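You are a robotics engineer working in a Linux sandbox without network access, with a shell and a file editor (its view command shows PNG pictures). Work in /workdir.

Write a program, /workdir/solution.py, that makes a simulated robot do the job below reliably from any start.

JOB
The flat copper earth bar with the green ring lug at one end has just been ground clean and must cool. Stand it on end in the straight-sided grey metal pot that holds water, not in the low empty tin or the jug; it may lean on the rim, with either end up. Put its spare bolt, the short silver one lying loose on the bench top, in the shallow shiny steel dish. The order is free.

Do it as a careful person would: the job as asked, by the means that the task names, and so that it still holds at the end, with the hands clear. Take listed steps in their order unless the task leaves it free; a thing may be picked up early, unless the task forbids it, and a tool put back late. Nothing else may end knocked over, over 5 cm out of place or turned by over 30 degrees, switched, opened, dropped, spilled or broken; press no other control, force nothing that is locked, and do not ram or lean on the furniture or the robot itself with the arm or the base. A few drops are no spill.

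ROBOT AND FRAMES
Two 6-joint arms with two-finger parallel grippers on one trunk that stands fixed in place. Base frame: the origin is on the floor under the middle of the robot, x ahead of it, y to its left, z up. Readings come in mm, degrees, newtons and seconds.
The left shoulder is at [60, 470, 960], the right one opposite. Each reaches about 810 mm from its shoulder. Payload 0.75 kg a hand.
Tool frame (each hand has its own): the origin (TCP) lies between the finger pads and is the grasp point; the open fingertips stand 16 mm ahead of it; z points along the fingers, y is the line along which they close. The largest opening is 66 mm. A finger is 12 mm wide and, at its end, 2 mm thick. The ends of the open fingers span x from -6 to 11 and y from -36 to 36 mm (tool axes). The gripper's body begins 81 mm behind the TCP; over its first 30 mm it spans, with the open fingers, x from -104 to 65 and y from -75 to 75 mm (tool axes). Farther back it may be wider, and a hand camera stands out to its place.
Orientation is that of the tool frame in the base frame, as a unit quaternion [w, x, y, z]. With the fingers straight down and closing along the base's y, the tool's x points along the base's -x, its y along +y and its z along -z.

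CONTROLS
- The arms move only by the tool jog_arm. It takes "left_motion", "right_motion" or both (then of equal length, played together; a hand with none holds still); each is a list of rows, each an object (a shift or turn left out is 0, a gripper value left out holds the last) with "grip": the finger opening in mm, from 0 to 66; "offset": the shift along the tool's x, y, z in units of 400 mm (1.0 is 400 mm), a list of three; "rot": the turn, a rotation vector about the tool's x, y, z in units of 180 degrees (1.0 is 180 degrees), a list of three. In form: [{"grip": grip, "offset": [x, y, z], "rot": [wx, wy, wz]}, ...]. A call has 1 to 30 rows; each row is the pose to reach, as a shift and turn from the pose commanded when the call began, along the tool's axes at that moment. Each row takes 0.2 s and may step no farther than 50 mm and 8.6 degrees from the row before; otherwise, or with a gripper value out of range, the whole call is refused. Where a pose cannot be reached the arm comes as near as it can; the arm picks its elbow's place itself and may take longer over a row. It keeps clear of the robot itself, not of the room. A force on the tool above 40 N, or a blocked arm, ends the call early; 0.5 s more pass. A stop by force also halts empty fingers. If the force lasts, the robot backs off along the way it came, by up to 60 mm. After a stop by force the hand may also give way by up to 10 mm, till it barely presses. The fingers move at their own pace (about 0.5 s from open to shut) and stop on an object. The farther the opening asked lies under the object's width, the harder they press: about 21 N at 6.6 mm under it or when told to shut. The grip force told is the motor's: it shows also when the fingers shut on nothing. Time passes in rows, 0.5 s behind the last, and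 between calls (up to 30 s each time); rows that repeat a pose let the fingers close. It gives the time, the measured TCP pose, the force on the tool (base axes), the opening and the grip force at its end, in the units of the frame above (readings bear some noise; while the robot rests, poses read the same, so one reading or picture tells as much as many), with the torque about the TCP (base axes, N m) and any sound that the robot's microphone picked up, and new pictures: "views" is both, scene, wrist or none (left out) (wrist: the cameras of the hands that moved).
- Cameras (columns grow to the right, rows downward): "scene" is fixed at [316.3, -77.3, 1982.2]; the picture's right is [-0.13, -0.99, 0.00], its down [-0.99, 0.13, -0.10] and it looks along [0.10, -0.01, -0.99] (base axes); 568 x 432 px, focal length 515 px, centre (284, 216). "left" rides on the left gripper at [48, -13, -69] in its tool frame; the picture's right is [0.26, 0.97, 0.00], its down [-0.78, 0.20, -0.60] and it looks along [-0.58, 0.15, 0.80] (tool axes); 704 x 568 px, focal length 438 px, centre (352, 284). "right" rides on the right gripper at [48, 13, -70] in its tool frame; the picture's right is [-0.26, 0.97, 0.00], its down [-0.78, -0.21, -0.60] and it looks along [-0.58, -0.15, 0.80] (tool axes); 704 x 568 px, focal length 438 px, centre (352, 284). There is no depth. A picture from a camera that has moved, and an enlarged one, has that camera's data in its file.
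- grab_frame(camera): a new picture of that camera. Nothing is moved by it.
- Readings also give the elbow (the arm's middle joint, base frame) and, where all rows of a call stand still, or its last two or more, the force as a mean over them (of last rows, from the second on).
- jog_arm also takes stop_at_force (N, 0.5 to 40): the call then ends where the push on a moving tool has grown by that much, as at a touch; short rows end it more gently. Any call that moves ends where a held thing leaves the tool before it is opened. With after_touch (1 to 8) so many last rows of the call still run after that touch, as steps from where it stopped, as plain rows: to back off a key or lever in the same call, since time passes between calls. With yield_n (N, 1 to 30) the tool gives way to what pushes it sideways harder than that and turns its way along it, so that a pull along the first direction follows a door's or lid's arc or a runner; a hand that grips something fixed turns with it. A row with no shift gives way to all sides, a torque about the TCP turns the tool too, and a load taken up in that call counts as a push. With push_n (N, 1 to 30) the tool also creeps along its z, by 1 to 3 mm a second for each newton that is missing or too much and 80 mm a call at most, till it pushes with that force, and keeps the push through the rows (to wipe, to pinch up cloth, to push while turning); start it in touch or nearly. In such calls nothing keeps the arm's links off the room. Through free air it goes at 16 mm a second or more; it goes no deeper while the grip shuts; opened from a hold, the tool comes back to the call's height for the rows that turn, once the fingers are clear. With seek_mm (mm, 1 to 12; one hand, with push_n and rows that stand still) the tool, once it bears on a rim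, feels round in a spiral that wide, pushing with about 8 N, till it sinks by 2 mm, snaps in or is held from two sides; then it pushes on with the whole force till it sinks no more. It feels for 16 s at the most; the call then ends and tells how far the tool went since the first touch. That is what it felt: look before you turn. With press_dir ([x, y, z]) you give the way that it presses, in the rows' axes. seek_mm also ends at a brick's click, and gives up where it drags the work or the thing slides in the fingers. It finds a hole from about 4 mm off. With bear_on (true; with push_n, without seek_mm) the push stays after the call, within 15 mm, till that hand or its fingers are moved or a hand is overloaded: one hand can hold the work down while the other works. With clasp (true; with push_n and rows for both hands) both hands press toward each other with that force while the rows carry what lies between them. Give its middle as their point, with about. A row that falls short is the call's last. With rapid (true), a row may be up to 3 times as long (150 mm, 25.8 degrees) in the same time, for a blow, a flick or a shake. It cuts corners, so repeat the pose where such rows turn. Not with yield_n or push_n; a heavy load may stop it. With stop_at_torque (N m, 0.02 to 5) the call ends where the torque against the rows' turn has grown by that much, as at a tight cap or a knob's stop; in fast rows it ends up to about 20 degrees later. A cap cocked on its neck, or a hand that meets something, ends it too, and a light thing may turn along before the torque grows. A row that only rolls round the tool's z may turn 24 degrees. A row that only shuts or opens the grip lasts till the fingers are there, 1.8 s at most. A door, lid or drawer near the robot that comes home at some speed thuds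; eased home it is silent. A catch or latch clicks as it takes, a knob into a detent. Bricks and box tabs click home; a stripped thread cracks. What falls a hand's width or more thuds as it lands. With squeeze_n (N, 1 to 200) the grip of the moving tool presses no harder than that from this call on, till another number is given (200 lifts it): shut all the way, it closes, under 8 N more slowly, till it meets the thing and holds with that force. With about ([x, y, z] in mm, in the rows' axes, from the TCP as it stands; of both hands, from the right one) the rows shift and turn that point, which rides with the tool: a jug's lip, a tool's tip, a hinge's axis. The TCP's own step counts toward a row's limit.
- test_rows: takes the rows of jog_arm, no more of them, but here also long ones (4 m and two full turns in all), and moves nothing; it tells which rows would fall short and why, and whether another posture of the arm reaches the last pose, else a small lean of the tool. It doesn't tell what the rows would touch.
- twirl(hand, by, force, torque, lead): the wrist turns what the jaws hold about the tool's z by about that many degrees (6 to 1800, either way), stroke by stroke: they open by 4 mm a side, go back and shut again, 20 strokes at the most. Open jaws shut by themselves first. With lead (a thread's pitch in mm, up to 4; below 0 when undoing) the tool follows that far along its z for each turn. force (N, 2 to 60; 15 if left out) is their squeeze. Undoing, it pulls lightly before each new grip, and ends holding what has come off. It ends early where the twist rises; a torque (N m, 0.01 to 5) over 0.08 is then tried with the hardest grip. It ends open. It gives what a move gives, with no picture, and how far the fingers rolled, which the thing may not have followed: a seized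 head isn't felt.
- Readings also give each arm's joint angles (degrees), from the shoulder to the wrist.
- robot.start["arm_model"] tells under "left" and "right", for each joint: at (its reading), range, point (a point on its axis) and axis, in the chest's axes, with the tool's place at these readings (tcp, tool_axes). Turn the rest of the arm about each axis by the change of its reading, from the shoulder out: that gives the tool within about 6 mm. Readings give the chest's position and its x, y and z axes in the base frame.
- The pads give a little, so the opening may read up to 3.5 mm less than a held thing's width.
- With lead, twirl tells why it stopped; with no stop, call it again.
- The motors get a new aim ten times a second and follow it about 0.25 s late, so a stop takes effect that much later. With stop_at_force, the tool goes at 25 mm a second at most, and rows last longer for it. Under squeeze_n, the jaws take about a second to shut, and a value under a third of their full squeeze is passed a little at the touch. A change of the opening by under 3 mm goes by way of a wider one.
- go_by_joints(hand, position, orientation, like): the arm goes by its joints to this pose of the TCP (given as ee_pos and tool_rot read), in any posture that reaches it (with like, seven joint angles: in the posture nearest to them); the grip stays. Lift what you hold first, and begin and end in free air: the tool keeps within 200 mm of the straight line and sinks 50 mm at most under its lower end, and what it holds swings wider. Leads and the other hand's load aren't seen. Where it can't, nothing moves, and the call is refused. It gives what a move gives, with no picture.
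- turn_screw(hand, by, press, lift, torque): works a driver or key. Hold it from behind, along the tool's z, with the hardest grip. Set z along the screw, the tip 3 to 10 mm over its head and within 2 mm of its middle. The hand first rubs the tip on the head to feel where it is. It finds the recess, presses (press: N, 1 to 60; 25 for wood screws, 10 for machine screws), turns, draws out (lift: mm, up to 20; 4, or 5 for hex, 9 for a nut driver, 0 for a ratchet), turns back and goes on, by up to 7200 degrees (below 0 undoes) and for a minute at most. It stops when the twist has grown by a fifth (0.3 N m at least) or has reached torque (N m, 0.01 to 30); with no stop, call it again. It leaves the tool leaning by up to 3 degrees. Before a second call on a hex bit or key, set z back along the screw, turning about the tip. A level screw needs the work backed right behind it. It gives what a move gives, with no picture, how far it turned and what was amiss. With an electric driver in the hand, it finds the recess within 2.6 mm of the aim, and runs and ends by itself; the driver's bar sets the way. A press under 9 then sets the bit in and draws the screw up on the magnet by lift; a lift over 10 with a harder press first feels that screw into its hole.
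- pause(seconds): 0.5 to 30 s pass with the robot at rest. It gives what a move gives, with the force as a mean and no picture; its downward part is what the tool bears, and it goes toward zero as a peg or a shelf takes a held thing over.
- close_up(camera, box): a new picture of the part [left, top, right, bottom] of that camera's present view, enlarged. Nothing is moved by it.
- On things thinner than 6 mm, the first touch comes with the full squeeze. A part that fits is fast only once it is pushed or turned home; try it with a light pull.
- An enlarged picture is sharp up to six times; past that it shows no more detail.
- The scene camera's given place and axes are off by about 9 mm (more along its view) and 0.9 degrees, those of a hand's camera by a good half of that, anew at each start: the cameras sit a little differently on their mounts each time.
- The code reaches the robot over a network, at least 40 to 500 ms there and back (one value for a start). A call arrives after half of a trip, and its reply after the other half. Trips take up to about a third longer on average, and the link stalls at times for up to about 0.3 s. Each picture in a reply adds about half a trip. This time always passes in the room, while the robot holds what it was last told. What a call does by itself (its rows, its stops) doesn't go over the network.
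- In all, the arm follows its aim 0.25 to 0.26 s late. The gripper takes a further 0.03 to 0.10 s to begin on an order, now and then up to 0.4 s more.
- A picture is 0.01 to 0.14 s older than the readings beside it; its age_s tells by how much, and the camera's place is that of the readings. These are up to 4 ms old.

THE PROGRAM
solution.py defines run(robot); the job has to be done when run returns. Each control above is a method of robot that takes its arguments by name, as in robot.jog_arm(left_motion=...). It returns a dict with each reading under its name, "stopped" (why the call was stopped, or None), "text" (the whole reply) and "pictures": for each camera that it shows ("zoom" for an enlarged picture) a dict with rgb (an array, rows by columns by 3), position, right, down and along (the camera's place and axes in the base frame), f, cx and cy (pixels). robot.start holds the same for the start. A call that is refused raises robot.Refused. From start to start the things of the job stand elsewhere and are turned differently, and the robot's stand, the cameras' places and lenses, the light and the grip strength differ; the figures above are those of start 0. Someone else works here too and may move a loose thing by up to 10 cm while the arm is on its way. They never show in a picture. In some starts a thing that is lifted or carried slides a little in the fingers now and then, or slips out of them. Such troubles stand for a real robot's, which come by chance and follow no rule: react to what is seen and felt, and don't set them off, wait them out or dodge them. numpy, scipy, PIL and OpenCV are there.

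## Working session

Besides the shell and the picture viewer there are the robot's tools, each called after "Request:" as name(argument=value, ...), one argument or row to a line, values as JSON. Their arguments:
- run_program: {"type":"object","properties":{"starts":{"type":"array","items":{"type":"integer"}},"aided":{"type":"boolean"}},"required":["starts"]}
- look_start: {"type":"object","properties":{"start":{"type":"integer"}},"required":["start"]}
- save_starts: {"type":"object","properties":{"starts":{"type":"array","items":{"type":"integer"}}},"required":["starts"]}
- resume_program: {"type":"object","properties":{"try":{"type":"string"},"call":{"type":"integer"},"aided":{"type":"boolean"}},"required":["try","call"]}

Start 0 reads:
time_s: 0.0
left_ee_pos: [267.0, 113.9, 1146.5]
left_tool_rot: [-0.003, 0.001, 1.0, 0.004]
left_ft_force: [0.8, 0.0, -0.4]
left_torque: [0.0, 0.05, 0.02]
left_grip_width: 66.2
left_finger_force: 0.0
left_joint angles: [59.8, 15.1, 0.0, 53.0, 0.0, 112.5, 59.6]
left_elbow: [125.6, 353.4, 1232.7]
right_ee_pos: [264.4, -119.4, 1146.3]
right_tool_rot: [-0.003, 0.0, 1.0, -0.006]
right_ft_force: [-0.5, -0.1, -0.7]
right_torque: [0.03, 0.0, 0.01]
right_grip_width: 66.0
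right_finger_force: 0.0
right_joint angles: [59.8, 13.7, 0.0, 55.0, 0.0, 112.0, 59.7]
right_elbow: [128.8, -358.4, 1237.2]
chest position: [-0.0, 0.0, 960.1]
chest axes: [[1.0, 0.0, 0.0], [0.0, 1.0, 0.0], [0.0, 0.0, 1.0]]
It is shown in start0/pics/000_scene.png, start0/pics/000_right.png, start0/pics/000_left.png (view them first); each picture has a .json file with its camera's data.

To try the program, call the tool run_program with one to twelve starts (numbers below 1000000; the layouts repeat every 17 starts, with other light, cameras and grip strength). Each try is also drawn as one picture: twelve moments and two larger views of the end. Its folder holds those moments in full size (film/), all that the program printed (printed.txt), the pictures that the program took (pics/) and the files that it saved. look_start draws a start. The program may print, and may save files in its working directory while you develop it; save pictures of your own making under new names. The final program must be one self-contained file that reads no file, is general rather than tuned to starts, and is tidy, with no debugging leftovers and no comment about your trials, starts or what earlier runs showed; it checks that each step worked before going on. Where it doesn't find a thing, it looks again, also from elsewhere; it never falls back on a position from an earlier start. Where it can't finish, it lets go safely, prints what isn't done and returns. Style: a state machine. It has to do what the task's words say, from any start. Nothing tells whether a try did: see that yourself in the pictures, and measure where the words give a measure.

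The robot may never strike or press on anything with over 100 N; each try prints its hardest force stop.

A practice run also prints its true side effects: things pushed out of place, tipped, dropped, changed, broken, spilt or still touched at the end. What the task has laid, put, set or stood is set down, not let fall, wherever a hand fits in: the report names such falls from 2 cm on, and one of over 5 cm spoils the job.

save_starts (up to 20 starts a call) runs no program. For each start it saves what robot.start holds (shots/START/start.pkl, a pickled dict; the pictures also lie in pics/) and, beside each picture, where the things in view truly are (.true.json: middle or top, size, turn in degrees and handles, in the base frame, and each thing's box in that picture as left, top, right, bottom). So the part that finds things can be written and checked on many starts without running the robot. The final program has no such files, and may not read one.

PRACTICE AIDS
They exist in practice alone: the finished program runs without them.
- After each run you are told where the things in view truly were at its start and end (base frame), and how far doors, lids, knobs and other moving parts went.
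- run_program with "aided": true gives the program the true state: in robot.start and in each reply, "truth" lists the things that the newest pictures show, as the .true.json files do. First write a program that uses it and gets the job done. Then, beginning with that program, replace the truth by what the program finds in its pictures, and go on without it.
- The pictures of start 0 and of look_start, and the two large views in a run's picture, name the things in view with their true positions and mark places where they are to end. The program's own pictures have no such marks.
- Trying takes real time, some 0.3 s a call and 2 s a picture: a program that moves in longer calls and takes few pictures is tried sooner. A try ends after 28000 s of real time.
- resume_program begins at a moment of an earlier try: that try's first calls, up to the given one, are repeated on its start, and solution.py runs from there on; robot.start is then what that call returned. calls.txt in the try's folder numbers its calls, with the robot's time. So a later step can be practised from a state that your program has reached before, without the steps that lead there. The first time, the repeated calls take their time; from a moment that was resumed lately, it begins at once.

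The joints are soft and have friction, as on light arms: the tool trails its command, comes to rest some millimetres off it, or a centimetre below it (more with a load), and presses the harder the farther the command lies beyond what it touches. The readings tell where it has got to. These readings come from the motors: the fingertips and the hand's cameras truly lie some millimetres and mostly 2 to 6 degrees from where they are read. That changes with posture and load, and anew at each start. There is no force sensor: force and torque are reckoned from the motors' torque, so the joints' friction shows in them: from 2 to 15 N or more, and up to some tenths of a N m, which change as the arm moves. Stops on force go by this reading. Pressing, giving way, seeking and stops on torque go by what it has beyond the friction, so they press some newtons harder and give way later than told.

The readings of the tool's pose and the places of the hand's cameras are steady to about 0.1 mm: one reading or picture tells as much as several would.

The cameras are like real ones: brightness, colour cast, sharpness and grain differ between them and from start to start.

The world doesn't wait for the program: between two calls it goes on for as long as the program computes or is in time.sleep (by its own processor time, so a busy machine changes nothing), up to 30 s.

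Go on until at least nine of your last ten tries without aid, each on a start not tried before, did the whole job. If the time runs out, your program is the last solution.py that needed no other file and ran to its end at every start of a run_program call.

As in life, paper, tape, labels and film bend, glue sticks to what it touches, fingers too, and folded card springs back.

```bash
cd /workdir; ls -laR . | head -50; cat start0/pics/*.json; nproc; free -g; python3 --version
```

```text
.:
total 16
drwxr-xr-x  4 agent agent 4096 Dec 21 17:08 .
drwxr-xr-x 22 root  root  4096 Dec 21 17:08 ..
drwxr-xr-x  2 agent agent 4096 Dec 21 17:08 pics
drwxr-xr-x  3 agent agent 4096 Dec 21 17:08 start0

./pics:
total 8
drwxr-xr-x 2 agent agent 4096 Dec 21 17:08 .
drwxr-xr-x 4 agent agent 4096 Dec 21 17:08 ..

./start0:
total 12
drwxr-xr-x 3 agent agent 4096 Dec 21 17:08 .
drwxr-xr-x 4 agent agent 4096 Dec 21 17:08 ..
drwxr-xr-x 2 agent agent 4096 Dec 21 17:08 pics

./start0/pics:
total 1348
drwxr-xr-x 2 agent agent   4096 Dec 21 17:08 .
drwxr-xr-x 3 agent agent   4096 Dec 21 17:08 ..
-rw-r--r-- 1 agent agent    196 Jan  1  1970 000_left.json
-rw-r--r-- 1 agent agent 461466 Jan  1  1970 000_left.png
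-rw-r--r-- 1 agent agent    199 Jan  1  1970 000_right.json
-rw-r--r-- 1 agent agent 492544 Jan  1  1970 000_right.png
-rw-r--r-- 1 agent agent    193 Jan  1  1970 000_scene.json
-rw-r--r-- 1 agent agent 400956 Jan  1  1970 000_scene.png
{"position": [218.9, 101.3, 1215.6], "right": [-0.2538, 0.9672, 0.0095], "down": [0.7787, 0.1986, 0.5951], "along": [0.5737, 0.1584, -0.8036], "f": 437.7, "cx": 352.0, "cy": 284.0, "age_s": 0.023}{"position": [217.4, -105.9, 1216.6], "right": [0.2551, 0.9668, -0.0133], "down": [0.7794, -0.1975, 0.5946], "along": [0.5723, -0.1621, -0.8039], "f": 437.7, "cx": 352.0, "cy": 284.0, "age_s": 0.037}{"position": [316.3, -77.3, 1982.2], "right": [-0.1316, -0.9913, 0.0], "down": [-0.9863, 0.1309, -0.1], "along": [0.0991, -0.0132, -0.995], "f": 515.0, "cx": 284.0, "cy": 216.0, "age_s": 0.059}2
               total        used        free      shared  buff/cache   available
Mem:               3           0           3           0           0           3
Swap:              0           0           0
Python 3.13.15
```

View /workdir/start0/pics/000_scene.png

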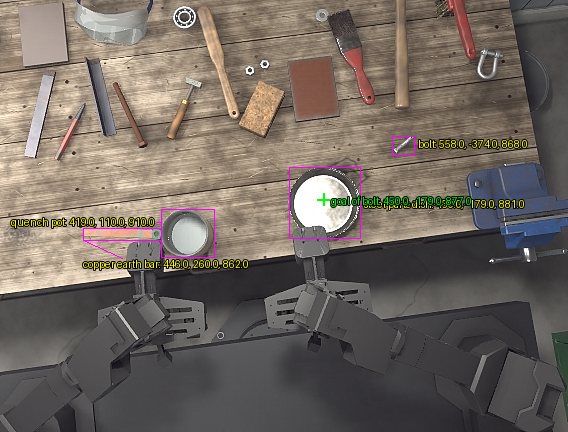

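View /workdir/start0/pics/000_right.png

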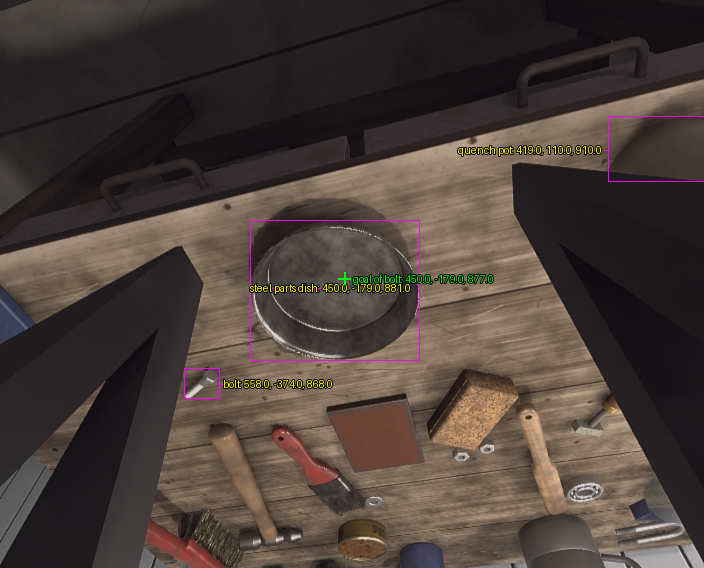

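View /workdir/start0/pics/000_left.png

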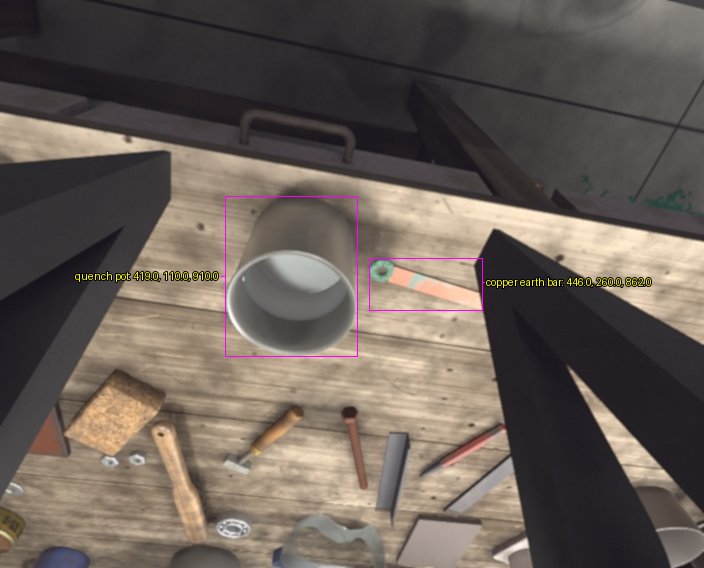

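Request:
save_starts(
  starts=[0,1,2,3,4,5,6,7,8,9,10,11,12,13,14,15,16],
)

```text
shots/0: start.pkl, pics/000_scene.true.json, pics/000_right.true.json, pics/000_left.true.json
shots/1: start.pkl, pics/000_scene.true.json, pics/000_right.true.json, pics/000_left.true.json
shots/2: start.pkl, pics/000_scene.true.json, pics/000_right.true.json, pics/000_left.true.json
shots/3: start.pkl, pics/000_scene.true.json, pics/000_right.true.json, pics/000_left.true.json
shots/4: start.pkl, pics/000_scene.true.json, pics/000_right.true.json, pics/000_left.true.json
shots/5: start.pkl, pics/000_scene.true.json, pics/000_right.true.json, pics/000_left.true.json
shots/6: start.pkl, pics/000_scene.true.json, pics/000_right.true.json, pics/000_left.true.json
shots/7: start.pkl, pics/000_scene.true.json, pics/000_right.true.json, pics/000_left.true.json
shots/8: start.pkl, pics/000_scene.true.json, pics/000_right.true.json, pics/000_left.true.json
shots/9: start.pkl, pics/000_scene.true.json, pics/000_right.true.json, pics/000_left.true.json
shots/10: start.pkl, pics/000_scene.true.json, pics/000_right.true.json, pics/000_left.true.json
shots/11: start.pkl, pics/000_scene.true.json, pics/000_right.true.json, pics/000_left.true.json
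shots/12: start.pkl, pics/000_scene.true.json, pics/000_right.true.json, pics/000_left.true.json
shots/13: start.pkl, pics/000_scene.true.json, pics/000_right.true.json, pics/000_left.true.json
shots/14: start.pkl, pics/000_scene.true.json, pics/000_right.true.json, pics/000_left.true.json
shots/15: start.pkl, pics/000_scene.true.json, pics/000_right.true.json, pics/000_left.true.json
shots/16: start.pkl, pics/000_scene.true.json, pics/000_right.true.json, pics/000_left.true.json
```

```bash
cd /workdir; ls -la shots/0 shots/0/pics; cat shots/0/pics/000_scene.true.json; echo; cat shots/0/pics/000_left.true.json; echo; python3 -c "
import pickle
d=pickle.load(open('shots/0/start.pkl','rb'))
for k,v in d.items():
    if k=='pictures':
        for c,p in v.items(): print(c,{a:(b.shape if hasattr(b,'shape') else b) for a,b in p.items()})
    else: print(k,repr(v))
"; pip list 2>/dev/null
```

```text
shots/0:
total 3080
drwxr-xr-x  3 agent agent    4096 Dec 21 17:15 .
drwxr-xr-x 19 agent agent    4096 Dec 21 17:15 ..
drwxr-xr-x  2 agent agent    4096 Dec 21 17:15 pics
-rw-r--r--  1 agent agent 3140006 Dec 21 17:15 start.pkl

shots/0/pics:
total 1376
drwxr-xr-x 2 agent agent   4096 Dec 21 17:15 .
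drwxr-xr-x 3 agent agent   4096 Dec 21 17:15 ..
-rw-r--r-- 1 agent agent    196 Jan  1  1970 000_left.json
-rw-r--r-- 1 agent agent 483193 Jan  1  1970 000_left.png
-rw-r--r-- 1 agent agent    656 Jan  1  1970 000_left.true.json
-rw-r--r-- 1 agent agent    199 Jan  1  1970 000_right.json
-rw-r--r-- 1 agent agent 504408 Jan  1  1970 000_right.png
-rw-r--r-- 1 agent agent    685 Jan  1  1970 000_right.true.json
-rw-r--r-- 1 agent agent    193 Jan  1  1970 000_scene.json
-rw-r--r-- 1 agent agent 381684 Jan  1  1970 000_scene.png
-rw-r--r-- 1 agent agent    713 Jan  1  1970 000_scene.true.json
{"time_s": 0.0, "things": [{"name": "copper earth bar", "centre": [446.0, 260.0, 862.0], "size": [172.0, 25.0, 4.0], "yaw": -99.0, "tilt": 0, "foot_top_z": [860.0, 864.0], "box": [83, 228, 161, 240]}, {"name": "quench pot", "centre": [419.0, 110.0, 910.0], "size": [95.0, 93.0, 100.0], "yaw": 179.0, "tilt": 0, "foot_top_z": [860.0, 960.0], "box": [161, 209, 214, 257]}, {"name": "bolt", "centre": [558.0, -374.0, 868.0], "size": [55.0, 18.0, 16.0], "yaw": -58.0, "tilt": 1, "foot_top_z": [859.0, 876.0], "box": [392, 136, 414, 155]}, {"name": "steel parts dish", "centre": [450.0, -179.0, 881.0], "size": [150.0, 146.0, 42.0], "yaw": 133.0, "tilt": 0, "foot_top_z": [860.0, 902.0], "box": [289, 167, 360, 238]}]}
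{"time_s": 0.0, "things": [{"name": "copper earth bar", "centre": [446.0, 260.0, 862.0], "size": [172.0, 25.0, 4.0], "yaw": -99.0, "tilt": 0, "foot_top_z": [860.0, 864.0], "box": [369, 258, 482, 310]}, {"name": "quench pot", "centre": [419.0, 110.0, 910.0], "size": [95.0, 93.0, 100.0], "yaw": 179.0, "tilt": 0, "foot_top_z": [860.0, 960.0], "box": [225, 196, 357, 356]}, {"name": "bolt", "centre": [558.0, -374.0, 868.0], "size": [55.0, 18.0, 16.0], "yaw": -58.0, "tilt": 1, "foot_top_z": [859.0, 876.0]}, {"name": "steel parts dish", "centre": [450.0, -179.0, 881.0], "size": [150.0, 146.0, 42.0], "yaw": 133.0, "tilt": 0, "foot_top_z": [860.0, 902.0]}]}
stopped None
text 'time_s: 0.0\nleft_ee_pos: [267.0, 113.9, 1146.5]\nleft_tool_rot: [-0.003, 0.001, 1.0, 0.004]\nleft_ft_force: [0.8, 0.0, -0.4]\nleft_torque: [0.0, 0.05, 0.02]\nleft_grip_width: 66.2\nleft_finger_force: 0.0\nleft_joint angles: [59.8, 15.1, 0.0, 53.0, 0.0, 112.5, 59.6]\nleft_elbow: [125.6, 353.4, 1232.7]\nright_ee_pos: [264.4, -119.4, 1146.3]\nright_tool_rot: [-0.003, 0.0, 1.0, -0.006]\nright_ft_force: [-0.5, -0.1, -0.7]\nright_torque: [0.03, 0.0, 0.01]\nright_grip_width: 66.0\nright_finger_force: 0.0\nright_joint angles: [59.8, 13.7, 0.0, 55.0, 0.0, 112.0, 59.7]\nright_elbow: [128.8, -358.4, 1237.2]\nchest position: [-0.0, 0.0, 960.1]\nchest axes: [[1.0, 0.0, 0.0], [0.0, 1.0, 0.0], [0.0, 0.0, 1.0]]'
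time_s 0.0
left_ee_pos [267.0, 113.9, 1146.5]
left_tool_rot [-0.003, 0.001, 1.0, 0.004]
left_ft_force [0.8, 0.0, -0.4]
left_torque [0.0, 0.05, 0.02]
left_grip_width 66.2
left_finger_force 0.0
left_joint angles [59.8, 15.1, 0.0, 53.0, 0.0, 112.5, 59.6]
left_elbow [125.6, 353.4, 1232.7]
right_ee_pos [264.4, -119.4, 1146.3]
right_tool_rot [-0.003, 0.0, 1.0, -0.006]
right_ft_force [-0.5, -0.1, -0.7]
right_torque [0.03, 0.0, 0.01]
right_grip_width 66.0
right_finger_force 0.0
right_joint angles [59.8, 13.7, 0.0, 55.0, 0.0, 112.0, 59.7]
right_elbow [128.8, -358.4, 1237.2]
chest position [-0.0, 0.0, 960.1]
chest axes [[1.0, 0.0, 0.0], [0.0, 1.0, 0.0], [0.0, 0.0, 1.0]]
scene {'position': (3,), 'right': (3,), 'down': (3,), 'along': (3,), 'f': 515.0, 'cx': 284.0, 'cy': 216.0, 'age_s': 0.059, 'rgb': (432, 568, 3)}
right {'position': (3,), 'right': (3,), 'down': (3,), 'along': (3,), 'f': 437.7, 'cx': 352.0, 'cy': 284.0, 'age_s': 0.037, 'rgb': (568, 704, 3)}
left {'position': (3,), 'right': (3,), 'down': (3,), 'along': (3,), 'f': 437.7, 'cx': 352.0, 'cy': 284.0, 'age_s': 0.023, 'rgb': (568, 704, 3)}
arm_model {'left': {'at': [59.82, 15.11, 0.0, 52.97, 0.0, 112.53, 59.64], 'range': [[-175.0, 175.0], [-104.0, 70.0], [0.0, 0.0], [2.0, 178.0], [-175.0, 175.0], [-105.0, 126.0], [-175.0, 175.0]], 'point': [[60.0, 470.0, -48.0], [60.0, 470.0, 0.0], [60.0, 470.0, 0.0], [128.2, 352.7, 274.1], [221.5, 192.3, 348.8], [268.1, 112.2, 386.1], [267.6, 113.1, 281.4]], 'axis': [[0.0, 0.0, -1.0], [0.8644, 0.5028, 0.0], [0.0, 0.0, 0.0], [0.8644, 0.5028, 0.0], [-0.4664, 0.8019, -0.3734], [0.8644, 0.5028, 0.0], [0.0053, -0.0091, 0.9999]], 'slides': [False, False, False, False, False, False, False], 'tcp': [267.1, 114.0, 186.4], 'tool_axes': [[-1.0, 0.0024, 0.0046], [0.0024, 1.0, 0.0091], [-0.0045, 0.0091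, -0.9999]]}, 'right': {'at': [59.76, 13.7, 0.0, 55.05, 0.01, 112.01, 59.67], 'range': [[-175.0, 175.0], [-104.0, 70.0], [0.0, 0.0], [2.0, 178.0], [-175.0, 175.0], [-105.0, 126.0], [-175.0, 175.0]], 'point': [[60.0, -470.0, -48.1], [60.0, -470.0, 0.0], [60.0, -470.0, 0.0], [124.9, -358.6, 277.4], [218.8, -197.6, 349.8], [265.8, -117.1, 386.1], [265.0, -118.3, 281.3]], 'axis': [[0.0, 0.0, 1.0], [-0.8639, 0.5036, 0.0], [0.0, 0.0, 0.0], [-0.8639, 0.5036, 0.0], [0.4694, 0.8052, 0.3624], [-0.8639, 0.5036, 0.0002], [-0.0069, -0.0115, -0.9999]], 'slides': [False, False, False, False, False, False, False], 'tcp': [264.5, -119.4, 186.3], 'tool_axes': [[-1.0, -0.0008, 0.0061], [-0.0009, 0.9999, -0.0115], [-0.0061, -0.0115, -0.9999]]}}
```

```bash
cd /workdir; python3 -c "
import pickle,json
for s in range(17):
    d=pickle.load(open(f'shots/{s}/start.pkl','rb'))
    t=json.load(open(f'shots/{s}/pics/000_scene.true.json'))
    p=d['pictures']['scene']
    print(s,'cam',p['position'],p['along'],p['right'],p['f'],p['rgb'].shape,'chest',d['chest position'],d['left_ee_pos'],d['right_ee_pos'], d['pictures']['left']['f'], d['pictures']['left']['rgb'].shape)
    for th in t['things']: print('    ',th)
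"
python3 -c "
from PIL import Image
for k in range(0,17,4):
    ims=[Image.open(f'/workdir/shots/{s}/pics/000_scene.png') for s in range(k,min(k+4,17))]
    W=Image.new('RGB',(852*2,648*2))
    for i,im in enumerate(ims): W.paste(im.resize((852,648),Image.LANCZOS),((i%2)*852,(i//2)*648))
    W.save(f'/tmp/m{k}.png')
"; python3 -c "import cv2,scipy,numpy;print(cv2.__version__,scipy.__version__,numpy.__version__)"; python3 -c "import torch" ; python3 -c "import sklearn"; python3 -c "import matplotlib"; which gcc g++ cc
```

```text
0 cam [ 316.3  -77.3 1982.2] [ 0.0991 -0.0132 -0.995 ] [-0.1316 -0.9913  0.    ] 515.0 (432, 568, 3) chest [-0.0, 0.0, 960.1] [267.0, 113.9, 1146.5] [264.4, -119.4, 1146.3] 437.7 (568, 704, 3)
     {'name': 'copper earth bar', 'centre': [446.0, 260.0, 862.0], 'size': [172.0, 25.0, 4.0], 'yaw': -99.0, 'tilt': 0, 'foot_top_z': [860.0, 864.0], 'box': [83, 228, 161, 240]}
     {'name': 'quench pot', 'centre': [419.0, 110.0, 910.0], 'size': [95.0, 93.0, 100.0], 'yaw': 179.0, 'tilt': 0, 'foot_top_z': [860.0, 960.0], 'box': [161, 209, 214, 257]}
     {'name': 'bolt', 'centre': [558.0, -374.0, 868.0], 'size': [55.0, 18.0, 16.0], 'yaw': -58.0, 'tilt': 1, 'foot_top_z': [859.0, 876.0], 'box': [392, 136, 414, 155]}
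     {'name': 'steel parts dish', 'centre': [450.0, -179.0, 881.0], 'size': [150.0, 146.0, 42.0], 'yaw': 133.0, 'tilt': 0, 'foot_top_z': [860.0, 902.0], 'box': [289, 167, 360, 238]}
1 cam [ 590.4  453.8 1975.9] [-0.2568 -0.196  -0.9464] [-0.6067  0.7949  0.    ] 492.1 (432, 568, 3) chest [0.0, 0.0, 960.0] [238.6, 671.6, 1137.5] [270.6, -103.9, 1146.9] 437.7 (568, 704, 3)
     {'name': 'copper earth bar', 'centre': [564.0, 330.0, 862.0], 'size': [172.0, 25.0, 4.0], 'yaw': -16.0, 'tilt': 0, 'foot_top_z': [860.0, 864.0], 'box': [205, 306, 272, 359]}
     {'name': 'quench pot', 'centre': [562.0, 137.0, 910.0], 'size': [95.0, 93.0, 100.0], 'yaw': -164.0, 'tilt': 0, 'foot_top_z': [860.0, 960.0], 'box': [139, 248, 192, 300]}
     {'name': 'bolt', 'centre': [442.0, -196.0, 868.0], 'size': [55.0, 18.0, 16.0], 'yaw': 171.0, 'tilt': 1, 'foot_top_z': [859.0, 876.0], 'box': [90, 150, 111, 168]}
     {'name': 'steel parts dish', 'centre': [508.0, -70.0, 881.0], 'size': [150.0, 146.0, 42.0], 'yaw': -27.0, 'tilt': 0, 'foot_top_z': [860.0, 902.0], 'box': [82, 173, 149, 235]}
     {'name': 'tool rest', 'centre': [380.0, 861.0, 966.0], 'handles': [[366.0, 849.0, 974.0]], 'moves': 'slides', 'axis': [-1.0, 0.0, 0.0], 'now': 0.0, 'shut_open': [0.0, 16.0], 'box': [495, 400, 530, 432]}
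     {'name': 'stone cover', 'centre': [475.0, 817.0, 975.0], 'handles': [[450.0, 810.0, 1047.0]], 'moves': 'turns', 'axis': [0.0, 0.0, 1.0], 'pivot': [564.0, 821.0, 975.0], 'now': 0.0, 'shut_open': [0.0, 85.0], 'box': [465, 411, 500, 432]}
     {'name': 'stone cover catch', 'centre': [524.0, 814.0, 1052.0], 'handles': [[525.0, 810.0, 1054.0]], 'moves': 'turns', 'axis': [0.0, -1.0, 0.0], 'pivot': [527.0, 820.0, 1058.0], 'now': 0.0, 'shut_open': [0.0, 90.0]}
     {'name': 'grinding wheel', 'centre': [470.0, 847.0, 975.0], 'moves': 'turns', 'axis': [0.0, -1.0, 0.0], 'pivot': [470.0, 970.0, 975.0], 'now': 0.0, 'shut_open': [0.0, 360.0], 'box': [494, 420, 516, 432]}
2 cam [ 522.   168.8 1859.4] [-0.1823 -0.2382 -0.954 ] [-0.7941  0.6078  0.    ] 454.3 (432, 568, 3) chest [-0.0, -0.0, 959.9] [269.8, 107.2, 1146.7] [266.2, -116.0, 1146.7] 437.7 (568, 704, 3)
     {'name': 'copper earth bar', 'centre': [486.0, 226.0, 862.0], 'size': [172.0, 25.0, 4.0], 'yaw': 2.0, 'tilt': 0, 'foot_top_z': [860.0, 864.0], 'box': [279, 342, 344, 402]}
     {'name': 'quench pot', 'centre': [549.0, 103.0, 910.0], 'size': [95.0, 93.0, 100.0], 'yaw': -175.0, 'tilt': 0, 'foot_top_z': [860.0, 960.0], 'box': [225, 317, 274, 368]}
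     {'name': 'bolt', 'centre': [482.0, -366.0, 868.0], 'size': [55.0, 18.0, 16.0], 'yaw': 81.0, 'tilt': 1, 'foot_top_z': [859.0, 876.0], 'box': [150, 155, 164, 176]}
     {'name': 'steel parts dish', 'centre': [470.0, -163.0, 881.0], 'size': [150.0, 146.0, 42.0], 'yaw': -37.0, 'tilt': 0, 'foot_top_z': [860.0, 902.0], 'box': [175, 191, 242, 256]}
3 cam [ 631.  -179.3 1907.6] [-0.2926  0.1733 -0.9404] [0.5095 0.8605 0.    ] 513.3 (432, 568, 3) chest [-0.1, 0.1, 960.0] [256.8, 135.5, 1146.9] [268.1, -111.0, 1145.9] 437.7 (568, 704, 3)
     {'name': 'copper earth bar', 'centre': [482.0, 346.0, 862.0], 'size': [172.0, 25.0, 4.0], 'yaw': -81.0, 'tilt': 0, 'foot_top_z': [860.0, 864.0], 'box': [432, 179, 493, 232]}
     {'name': 'quench pot', 'centre': [431.0, 102.0, 910.0], 'size': [95.0, 93.0, 100.0], 'yaw': -115.0, 'tilt': 0, 'foot_top_z': [860.0, 960.0], 'box': [331, 203, 384, 263]}
     {'name': 'bolt', 'centre': [454.0, -349.0, 868.0], 'size': [55.0, 18.0, 16.0], 'yaw': 175.0, 'tilt': 1, 'foot_top_z': [859.0, 876.0], 'box': [154, 351, 170, 380]}
     {'name': 'steel parts dish', 'centre': [502.0, -61.0, 881.0], 'size': [150.0, 146.0, 42.0], 'yaw': 167.0, 'tilt': 0, 'foot_top_z': [860.0, 902.0], 'box': [265, 269, 343, 347]}
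4 cam [ 322.6  223.  1911.5] [-0.0485 -0.1954 -0.9795] [-0.9705  0.241   0.    ] 477.4 (432, 568, 3) chest [-0.2, 0.0, 960.1] [277.1, 86.5, 1145.3] [264.8, -117.9, 1146.1] 437.7 (568, 704, 3)
     {'name': 'copper earth bar', 'centre': [418.0, 295.0, 862.0], 'size': [172.0, 25.0, 4.0], 'yaw': 62.0, 'tilt': 0, 'foot_top_z': [860.0, 864.0], 'box': [239, 319, 268, 400]}
     {'name': 'quench pot', 'centre': [346.0, 72.0, 910.0], 'size': [95.0, 93.0, 100.0], 'yaw': -86.0, 'tilt': 0, 'foot_top_z': [860.0, 960.0], 'box': [238, 230, 283, 272]}
     {'name': 'bolt', 'centre': [434.0, -267.0, 868.0], 'size': [55.0, 18.0, 16.0], 'yaw': 110.0, 'tilt': 1, 'foot_top_z': [859.0, 876.0], 'box': [187, 113, 203, 134]}
     {'name': 'steel parts dish', 'centre': [373.0, -125.0, 881.0], 'size': [150.0, 146.0, 42.0], 'yaw': 176.0, 'tilt': 0, 'foot_top_z': [860.0, 902.0], 'box': [198, 138, 264, 201]}
     {'name': 'tool drawer', 'centre': [483.0, 87.0, 753.0], 'handles': [[292.0, 88.0, 750.0]], 'moves': 'slides', 'axis': [-1.0, 0.0, 0.0], 'now': 0.0, 'shut_open': [0.0, 320.0], 'box': [288, 268, 294, 282]}
5 cam [ 520.6  125.4 1905.7] [-0.1894 -0.092  -0.9776] [-0.4367  0.8996  0.    ] 586.7 (432, 568, 3) chest [-0.1, 0.1, 960.1] [304.4, 182.2, 1147.0] [265.0, -118.9, 1146.5] 437.7 (568, 704, 3)
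     {'name': 'copper earth bar', 'centre': [473.0, 347.0, 862.0], 'size': [172.0, 25.0, 4.0], 'yaw': -128.0, 'tilt': 0, 'foot_top_z': [860.0, 864.0], 'box': [384, 331, 441, 429]}
     {'name': 'quench pot', 'centre': [396.0, 110.0, 910.0], 'size': [95.0, 93.0, 100.0], 'yaw': -6.0, 'tilt': 0, 'foot_top_z': [860.0, 960.0], 'box': [278, 239, 338, 301]}
     {'name': 'bolt', 'centre': [418.0, -252.0, 868.0], 'size': [55.0, 18.0, 16.0], 'yaw': -169.0, 'tilt': 1, 'foot_top_z': [859.0, 876.0], 'box': [110, 181, 127, 211]}
     {'name': 'steel parts dish', 'centre': [447.0, -136.0, 881.0], 'size': [150.0, 146.0, 42.0], 'yaw': 95.0, 'tilt': 0, 'foot_top_z': [860.0, 902.0], 'box': [120, 192, 208, 279]}
6 cam [ 278.5   -7.2 2028.5] [ 0.0764 -0.0192 -0.9969] [-0.2439 -0.9698  0.    ] 589.1 (432, 568, 3) chest [0.1, 0.1, 959.8] [300.6, 469.8, 1158.5] [299.9, -188.9, 1147.2] 437.7 (568, 704, 3)
     {'name': 'copper earth bar', 'centre': [418.0, 309.0, 862.0], 'size': [172.0, 25.0, 4.0], 'yaw': -104.0, 'tilt': 0, 'foot_top_z': [860.0, 864.0], 'box': [66, 222, 155, 234]}
     {'name': 'quench pot', 'centre': [435.0, 54.0, 910.0], 'size': [95.0, 93.0, 100.0], 'yaw': -6.0, 'tilt': 0, 'foot_top_z': [860.0, 960.0], 'box': [205, 155, 259, 211]}
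     {'name': 'bolt', 'centre': [514.0, -375.0, 868.0], 'size': [55.0, 18.0, 16.0], 'yaw': 134.0, 'tilt': 1, 'foot_top_z': [859.0, 876.0], 'box': [427, 84, 447, 110]}
     {'name': 'steel parts dish', 'centre': [398.0, -220.0, 881.0], 'size': [150.0, 146.0, 42.0], 'yaw': 119.0, 'tilt': 0, 'foot_top_z': [860.0, 902.0], 'box': [339, 131, 399, 203]}
     {'name': 'stone cover', 'centre': [375.0, 717.0, 975.0], 'handles': [[350.0, 710.0, 1047.0]], 'moves': 'turns', 'axis': [0.0, 0.0, 1.0], 'pivot': [464.0, 721.0, 975.0], 'now': 0.0, 'shut_open': [0.0, 85.0]}
     {'name': 'sanding block', 'centre': [625.0, -125.0, 875.0], 'size': [110.0, 62.0, 30.0], 'yaw': -32.0, 'tilt': 0, 'foot_top_z': [860.0, 890.0], 'box': [277, 40, 324, 105]}
     {'name': 'plaited rope', 'centre': [521.0, 808.0, 971.0], 'corners': [[538.0, 763.0, 971.0], [526.0, 856.0, 971.0], [526.0, 856.0, 971.0], [538.0, 763.0, 971.0]], 'top_z': 971.0}
7 cam [ 313.1  -65.1 2034.6] [-0.0092 -0.0177 -0.9998] [ 0.     -0.9998  0.0177] 593.5 (432, 568, 3) chest [-0.0, -0.0, 959.9] [300.1, 470.3, 1158.2] [288.1, -206.4, 1146.9] 437.7 (568, 704, 3)
     {'name': 'copper earth bar', 'centre': [365.0, 197.0, 862.0], 'size': [172.0, 25.0, 4.0], 'yaw': 36.0, 'tilt': 0, 'foot_top_z': [860.0, 864.0], 'box': [118, 158, 177, 232]}
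     {'name': 'quench pot', 'centre': [363.0, 6.0, 910.0], 'size': [95.0, 93.0, 100.0], 'yaw': -161.0, 'tilt': 0, 'foot_top_z': [860.0, 960.0], 'box': [215, 166, 268, 218]}
     {'name': 'bolt', 'centre': [509.0, -392.0, 868.0], 'size': [55.0, 18.0, 16.0], 'yaw': -102.0, 'tilt': 1, 'foot_top_z': [859.0, 876.0], 'box': [431, 111, 460, 123]}
     {'name': 'steel parts dish', 'centre': [465.0, -148.0, 881.0], 'size': [150.0, 146.0, 42.0], 'yaw': -177.0, 'tilt': 0, 'foot_top_z': [860.0, 902.0], 'box': [285, 100, 363, 178]}
     {'name': 'stone cover catch', 'centre': [424.0, 714.0, 1052.0], 'handles': [[424.0, 710.0, 1054.0]], 'moves': 'turns', 'axis': [0.0, -1.0, 0.0], 'pivot': [427.0, 720.0, 1058.0], 'now': 0.0, 'shut_open': [0.0, 90.0]}
     {'name': 'stone cover', 'centre': [375.0, 717.0, 975.0], 'handles': [[350.0, 710.0, 1047.0]], 'moves': 'turns', 'axis': [0.0, 0.0, 1.0], 'pivot': [463.0, 722.0, 975.0], 'now': 0.0, 'shut_open': [0.0, 85.0]}
     {'name': 'sanding block', 'centre': [625.0, -125.0, 875.0], 'size': [110.0, 62.0, 30.0], 'yaw': -32.0, 'tilt': 0, 'foot_top_z': [860.0, 890.0], 'box': [282, 25, 338, 92]}
     {'name': 'plaited rope', 'centre': [521.0, 808.0, 971.0], 'corners': [[538.0, 763.0, 971.0], [526.0, 856.0, 971.0], [526.0, 856.0, 971.0], [538.0, 763.0, 971.0]], 'top_z': 971.0}
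8 cam [ 232.9   22.7 1985.7] [ 0.0995  0.0358 -0.9944] [ 0.3385 -0.941   0.    ] 545.7 (432, 568, 3) chest [0.1, 0.1, 960.1] [289.9, 204.0, 1147.5] [281.7, -70.2, 1145.4] 437.7 (568, 704, 3)
     {'name': 'copper earth bar', 'centre': [385.0, 432.0, 862.0], 'size': [172.0, 25.0, 4.0], 'yaw': 77.0, 'tilt': 0, 'foot_top_z': [860.0, 864.0], 'box': [84, 121, 139, 157]}
     {'name': 'quench pot', 'centre': [374.0, 223.0, 910.0], 'size': [95.0, 93.0, 100.0], 'yaw': 55.0, 'tilt': 0, 'foot_top_z': [860.0, 960.0], 'box': [185, 150, 234, 202]}
     {'name': 'bolt', 'centre': [399.0, -288.0, 868.0], 'size': [55.0, 18.0, 16.0], 'yaw': -80.0, 'tilt': 1, 'foot_top_z': [859.0, 876.0], 'box': [437, 247, 465, 258]}
     {'name': 'steel parts dish', 'centre': [407.0, -32.0, 881.0], 'size': [150.0, 146.0, 42.0], 'yaw': 59.0, 'tilt': 0, 'foot_top_z': [860.0, 902.0], 'box': [298, 169, 370, 241]}
     {'name': 'sanding block', 'centre': [625.0, -25.0, 875.0], 'size': [110.0, 62.0, 30.0], 'yaw': -32.0, 'tilt': 0, 'foot_top_z': [860.0, 890.0], 'box': [335, 80, 395, 137]}
     {'name': 'tool drawer', 'centre': [483.0, 137.0, 753.0], 'handles': [[292.0, 137.0, 750.0]], 'moves': 'slides', 'axis': [-1.0, 0.0, 0.0], 'now': 0.0, 'shut_open': [0.0, 320.0], 'box': [217, 224, 268, 247]}
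9 cam [ 627.8  297.5 1863.8] [-0.3141 -0.268  -0.9108] [-0.6492  0.7607  0.    ] 479.9 (432, 568, 3) chest [-0.1, 0.0, 960.0] [312.4, 168.6, 1146.3] [277.8, -83.7, 1145.8] 437.7 (568, 704, 3)
     {'name': 'copper earth bar', 'centre': [461.0, 348.0, 862.0], 'size': [172.0, 25.0, 4.0], 'yaw': -65.0, 'tilt': 0, 'foot_top_z': [860.0, 864.0], 'box': [318, 369, 405, 404]}
     {'name': 'quench pot', 'centre': [507.0, 187.0, 910.0], 'size': [95.0, 93.0, 100.0], 'yaw': 86.0, 'tilt': 0, 'foot_top_z': [860.0, 960.0], 'box': [257, 315, 309, 374]}
     {'name': 'bolt', 'centre': [423.0, -267.0, 868.0], 'size': [55.0, 18.0, 16.0], 'yaw': -120.0, 'tilt': 1, 'foot_top_z': [859.0, 876.0], 'box': [154, 180, 164, 202]}
     {'name': 'steel parts dish', 'centre': [435.0, -39.0, 881.0], 'size': [150.0, 146.0, 42.0], 'yaw': 156.0, 'tilt': 0, 'foot_top_z': [860.0, 902.0], 'box': [189, 217, 260, 283]}
     {'name': 'tool drawer', 'centre': [533.0, 137.0, 753.0], 'handles': [[342.0, 138.0, 750.0]], 'moves': 'slides', 'axis': [-1.0, 0.0, 0.0], 'now': 0.0, 'shut_open': [0.0, 320.0]}
10 cam [ 360.6  365.1 1901.3] [-0.0842 -0.3012 -0.9498] [-0.9631  0.2691  0.    ] 412.1 (432, 568, 3) chest [-0.2, 0.0, 960.0] [294.3, 197.9, 1147.3] [281.5, -71.2, 1145.6] 437.7 (568, 704, 3)
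     {'name': 'copper earth bar', 'centre': [501.0, 337.0, 862.0], 'size': [172.0, 25.0, 4.0], 'yaw': -100.0, 'tilt': 0, 'foot_top_z': [860.0, 864.0], 'box': [219, 322, 233, 399]}
     {'name': 'quench pot', 'centre': [347.0, 166.0, 910.0], 'size': [95.0, 93.0, 100.0], 'yaw': 23.0, 'tilt': 0, 'foot_top_z': [860.0, 960.0], 'box': [248, 247, 289, 291]}
     {'name': 'bolt', 'centre': [354.0, -245.0, 868.0], 'size': [55.0, 18.0, 16.0], 'yaw': -9.0, 'tilt': 1, 'foot_top_z': [859.0, 876.0], 'box': [220, 129, 240, 136]}
     {'name': 'steel parts dish', 'centre': [420.0, -87.0, 881.0], 'size': [150.0, 146.0, 42.0], 'yaw': -64.0, 'tilt': 0, 'foot_top_z': [860.0, 902.0], 'box': [188, 158, 246, 212]}
     {'name': 'sanding block', 'centre': [625.0, -75.0, 875.0], 'size': [110.0, 62.0, 30.0], 'yaw': -32.0, 'tilt': 0, 'foot_top_z': [860.0, 890.0], 'box': [118, 195, 168, 230]}
     {'name': 'tool drawer', 'centre': [483.0, 87.0, 753.0], 'handles': [[292.0, 87.0, 750.0]], 'moves': 'slides', 'axis': [-1.0, 0.0, 0.0], 'now': 0.0, 'shut_open': [0.0, 320.0]}
     {'name': 'long rusty bolt', 'centre': [655.0, 218.0, 870.0], 'size': [160.0, 22.0, 19.0], 'yaw': 18.0, 'tilt': 0, 'foot_top_z': [860.0, 879.0], 'box': [122, 305, 183, 348]}
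11 cam [ 516.9 -304.3 1872.9] [-0.2228  0.2539 -0.9412] [0.7517 0.6595 0.    ] 450.1 (432, 568, 3) chest [-0.1, 0.2, 959.9] [282.0, 69.7, 1145.4] [297.6, -193.0, 1171.1] 437.7 (568, 704, 3)
     {'name': 'copper earth bar', 'centre': [433.0, 237.0, 862.0], 'size': [172.0, 25.0, 4.0], 'yaw': 140.0, 'tilt': 0, 'foot_top_z': [860.0, 864.0], 'box': [388, 146, 412, 210]}
     {'name': 'quench pot', 'centre': [379.0, 43.0, 910.0], 'size': [95.0, 93.0, 100.0], 'yaw': 89.0, 'tilt': 0, 'foot_top_z': [860.0, 960.0], 'box': [314, 185, 360, 238]}
     {'name': 'bolt', 'centre': [422.0, -375.0, 868.0], 'size': [55.0, 18.0, 16.0], 'yaw': 22.0, 'tilt': 1, 'foot_top_z': [859.0, 876.0], 'box': [213, 365, 239, 380]}
     {'name': 'steel parts dish', 'centre': [368.0, -223.0, 881.0], 'size': [150.0, 146.0, 42.0], 'yaw': -127.0, 'tilt': 0, 'foot_top_z': [860.0, 902.0], 'box': [219, 265, 289, 335]}
     {'name': 'sanding block', 'centre': [575.0, -175.0, 875.0], 'size': [110.0, 62.0, 30.0], 'yaw': -32.0, 'tilt': 0, 'foot_top_z': [860.0, 890.0], 'box': [320, 318, 365, 378]}
     {'name': 'long rusty bolt', 'centre': [605.0, 118.0, 870.0], 'size': [160.0, 22.0, 19.0], 'yaw': 18.0, 'tilt': 0, 'foot_top_z': [860.0, 879.0], 'box': [397, 239, 466, 272]}
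     {'name': 'wheel dresser', 'centre': [601.0, 0.0, 869.0], 'size': [142.0, 36.0, 18.0], 'yaw': -29.0, 'tilt': 0, 'foot_top_z': [860.0, 878.0], 'box': [383, 263, 421, 328]}
     {'name': 'centre punch', 'centre': [585.0, 250.0, 866.0], 'size': [140.0, 14.0, 12.0], 'yaw': -32.0, 'tilt': 0, 'foot_top_z': [860.0, 872.0], 'box': [441, 184, 468, 237]}
     {'name': 'steel base plate', 'centre': [610.0, -295.0, 865.0], 'size': [100.0, 140.0, 10.0], 'yaw': -90.0, 'tilt': 0, 'foot_top_z': [860.0, 870.0], 'box': [278, 363, 361, 432]}
12 cam [ 506.8  144.1 1900.8] [-0.188  -0.1585 -0.9693] [-0.6446  0.7645  0.    ] 535.8 (432, 568, 3) chest [0.1, 0.1, 959.9] [277.7, 86.7, 1145.8] [300.5, -186.4, 1146.9] 437.7 (568, 704, 3)
     {'name': 'copper earth bar', 'centre': [406.0, 261.0, 862.0], 'size': [172.0, 25.0, 4.0], 'yaw': 31.0, 'tilt': 0, 'foot_top_z': [860.0, 864.0], 'box': [356, 311, 378, 405]}
     {'name': 'quench pot', 'centre': [513.0, 94.0, 910.0], 'size': [95.0, 93.0, 100.0], 'yaw': 82.0, 'tilt': 0, 'foot_top_z': [860.0, 960.0], 'box': [233, 313, 288, 369]}
     {'name': 'bolt', 'centre': [437.0, -371.0, 868.0], 'size': [55.0, 18.0, 16.0], 'yaw': -73.0, 'tilt': 1, 'foot_top_z': [859.0, 876.0], 'box': [104, 158, 130, 172]}
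     {'name': 'steel parts dish', 'centre': [416.0, -124.0, 881.0], 'size': [150.0, 146.0, 42.0], 'yaw': -34.0, 'tilt': 0, 'foot_top_z': [860.0, 902.0], 'box': [171, 190, 249, 266]}
     {'name': 'sanding block', 'centre': [625.0, -75.0, 875.0], 'size': [110.0, 62.0, 30.0], 'yaw': -32.0, 'tilt': 0, 'foot_top_z': [860.0, 890.0], 'box': [123, 304, 189, 355]}
     {'name': 'tool drawer', 'centre': [483.0, 87.0, 753.0], 'handles': [[292.0, 87.0, 750.0]], 'moves': 'slides', 'axis': [-1.0, 0.0, 0.0], 'now': 0.0, 'shut_open': [0.0, 320.0]}
13 cam [ 485.4   98.9 1879.1] [-0.1383 -0.0652 -0.9882] [-0.4263  0.9046  0.    ] 512.4 (432, 568, 3) chest [-0.1, 0.0, 959.9] [303.1, 183.7, 1147.0] [281.2, -72.7, 1146.2] 437.7 (568, 704, 3)
     {'name': 'copper earth bar', 'centre': [523.0, 325.0, 862.0], 'size': [172.0, 25.0, 4.0], 'yaw': 148.0, 'tilt': 0, 'foot_top_z': [860.0, 864.0], 'box': [325, 328, 401, 383]}
     {'name': 'quench pot', 'centre': [460.0, 76.0, 910.0], 'size': [95.0, 93.0, 100.0], 'yaw': 3.0, 'tilt': 0, 'foot_top_z': [860.0, 960.0], 'box': [238, 244, 290, 296]}
     {'name': 'bolt', 'centre': [443.0, -212.0, 868.0], 'size': [55.0, 18.0, 16.0], 'yaw': 0.0, 'tilt': 1, 'foot_top_z': [859.0, 876.0], 'box': [134, 189, 151, 215]}
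     {'name': 'steel parts dish', 'centre': [428.0, -82.0, 881.0], 'size': [150.0, 146.0, 42.0], 'yaw': 79.0, 'tilt': 0, 'foot_top_z': [860.0, 902.0], 'box': [161, 183, 238, 259]}
14 cam [ 280.3   74.3 1944. ] [ 0.0505 -0.0218 -0.9985] [-0.3967 -0.9179  0.    ] 491.1 (432, 568, 3) chest [-0.0, -0.0, 960.0] [260.0, 129.6, 1145.7] [272.5, -100.4, 1145.7] 437.7 (568, 704, 3)
     {'name': 'copper earth bar', 'centre': [473.0, 393.0, 862.0], 'size': [172.0, 25.0, 4.0], 'yaw': 37.0, 'tilt': 0, 'foot_top_z': [860.0, 864.0], 'box': [85, 193, 154, 238]}
     {'name': 'quench pot', 'centre': [440.0, 106.0, 910.0], 'size': [95.0, 93.0, 100.0], 'yaw': 129.0, 'tilt': 0, 'foot_top_z': [860.0, 960.0], 'box': [217, 150, 265, 199]}
     {'name': 'bolt', 'centre': [399.0, -272.0, 868.0], 'size': [55.0, 18.0, 16.0], 'yaw': -154.0, 'tilt': 1, 'foot_top_z': [859.0, 876.0], 'box': [397, 121, 418, 141]}
     {'name': 'steel parts dish', 'centre': [395.0, -80.0, 881.0], 'size': [150.0, 146.0, 42.0], 'yaw': 4.0, 'tilt': 0, 'foot_top_z': [860.0, 902.0], 'box': [296, 129, 366, 198]}
     {'name': 'sanding block', 'centre': [625.0, -75.0, 875.0], 'size': [110.0, 62.0, 30.0], 'yaw': -32.0, 'tilt': 0, 'foot_top_z': [860.0, 890.0], 'box': [270, 43, 305, 99]}
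15 cam [ 570.2  198.3 1973.6] [-0.1868 -0.2384 -0.953 ] [-0.7871  0.6168  0.    ] 546.4 (432, 568, 3) chest [-0.1, 0.0, 960.0] [300.6, 470.4, 1157.7] [279.5, -217.1, 1147.6] 437.7 (568, 704, 3)
     {'name': 'copper earth bar', 'centre': [530.0, 173.0, 862.0], 'size': [172.0, 25.0, 4.0], 'yaw': -109.0, 'tilt': 0, 'foot_top_z': [860.0, 864.0], 'box': [274, 332, 311, 419]}
     {'name': 'quench pot', 'centre': [467.0, 4.0, 910.0], 'size': [95.0, 93.0, 100.0], 'yaw': 146.0, 'tilt': 0, 'foot_top_z': [860.0, 960.0], 'box': [238, 254, 288, 311]}
     {'name': 'bolt', 'centre': [419.0, -411.0, 868.0], 'size': [55.0, 18.0, 16.0], 'yaw': -83.0, 'tilt': 1, 'foot_top_z': [859.0, 876.0], 'box': [161, 126, 181, 145]}
     {'name': 'steel parts dish', 'centre': [492.0, -175.0, 881.0], 'size': [150.0, 146.0, 42.0], 'yaw': 81.0, 'tilt': 0, 'foot_top_z': [860.0, 902.0], 'box': [166, 192, 238, 261]}
     {'name': 'stone cover catch', 'centre': [474.0, 714.0, 1052.0], 'handles': [[474.0, 710.0, 1054.0]], 'moves': 'turns', 'axis': [0.0, -1.0, 0.0], 'pivot': [477.0, 720.0, 1058.0], 'now': 0.0, 'shut_open': [0.0, 90.0]}
     {'name': 'stone cover', 'centre': [425.0, 717.0, 975.0], 'handles': [[400.0, 710.0, 1047.0]], 'moves': 'turns', 'axis': [0.0, 0.0, 1.0], 'pivot': [513.0, 722.0, 975.0], 'now': 0.0, 'shut_open': [0.0, 85.0]}
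16 cam [ 624.9  258.5 1944.6] [-0.2353 -0.2735 -0.9326] [-0.758   0.6522  0.    ] 511.1 (432, 568, 3) chest [-0.2, 0.1, 959.9] [274.3, 96.5, 1145.5] [305.4, -179.4, 1147.5] 437.7 (568, 704, 3)
     {'name': 'copper earth bar', 'centre': [429.0, 309.0, 862.0], 'size': [172.0, 25.0, 4.0], 'yaw': 129.0, 'tilt': 0, 'foot_top_z': [860.0, 864.0], 'box': [333, 348, 417, 373]}
     {'name': 'quench pot', 'centre': [401.0, 34.0, 910.0], 'size': [95.0, 93.0, 100.0], 'yaw': -176.0, 'tilt': 0, 'foot_top_z': [860.0, 960.0], 'box': [274, 218, 321, 274]}
     {'name': 'bolt', 'centre': [601.0, -399.0, 868.0], 'size': [55.0, 18.0, 16.0], 'yaw': -92.0, 'tilt': 1, 'foot_top_z': [859.0, 876.0], 'box': [102, 163, 118, 183]}
     {'name': 'steel parts dish', 'centre': [511.0, -162.0, 881.0], 'size': [150.0, 146.0, 42.0], 'yaw': 177.0, 'tilt': 0, 'foot_top_z': [860.0, 902.0], 'box': [165, 184, 234, 248]}
4.12.0 1.16.1 2.3.5Traceback (most recent call last):
  File "<string>", line 1, in <module>
    import torch
ModuleNotFoundError: No module named 'torch'
Traceback (most recent call last):
  File "<string>", line 1, in <module>
    import sklearn
ModuleNotFoundError: No module named 'sklearn'
Traceback (most recent call last):
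  File "<string>", line 1, in <module>
    import matplotlib
ModuleNotFoundError: No module named 'matplotlib'
which: no gcc in (/usr/local/sbin:/usr/local/bin:/usr/sbin:/usr/bin:/sbin:/bin)
which: no g++ in (/usr/local/sbin:/usr/local/bin:/usr/sbin:/usr/bin:/sbin:/bin)
which: no cc in (/usr/local/sbin:/usr/local/bin:/usr/sbin:/usr/bin:/sbin:/bin)
```

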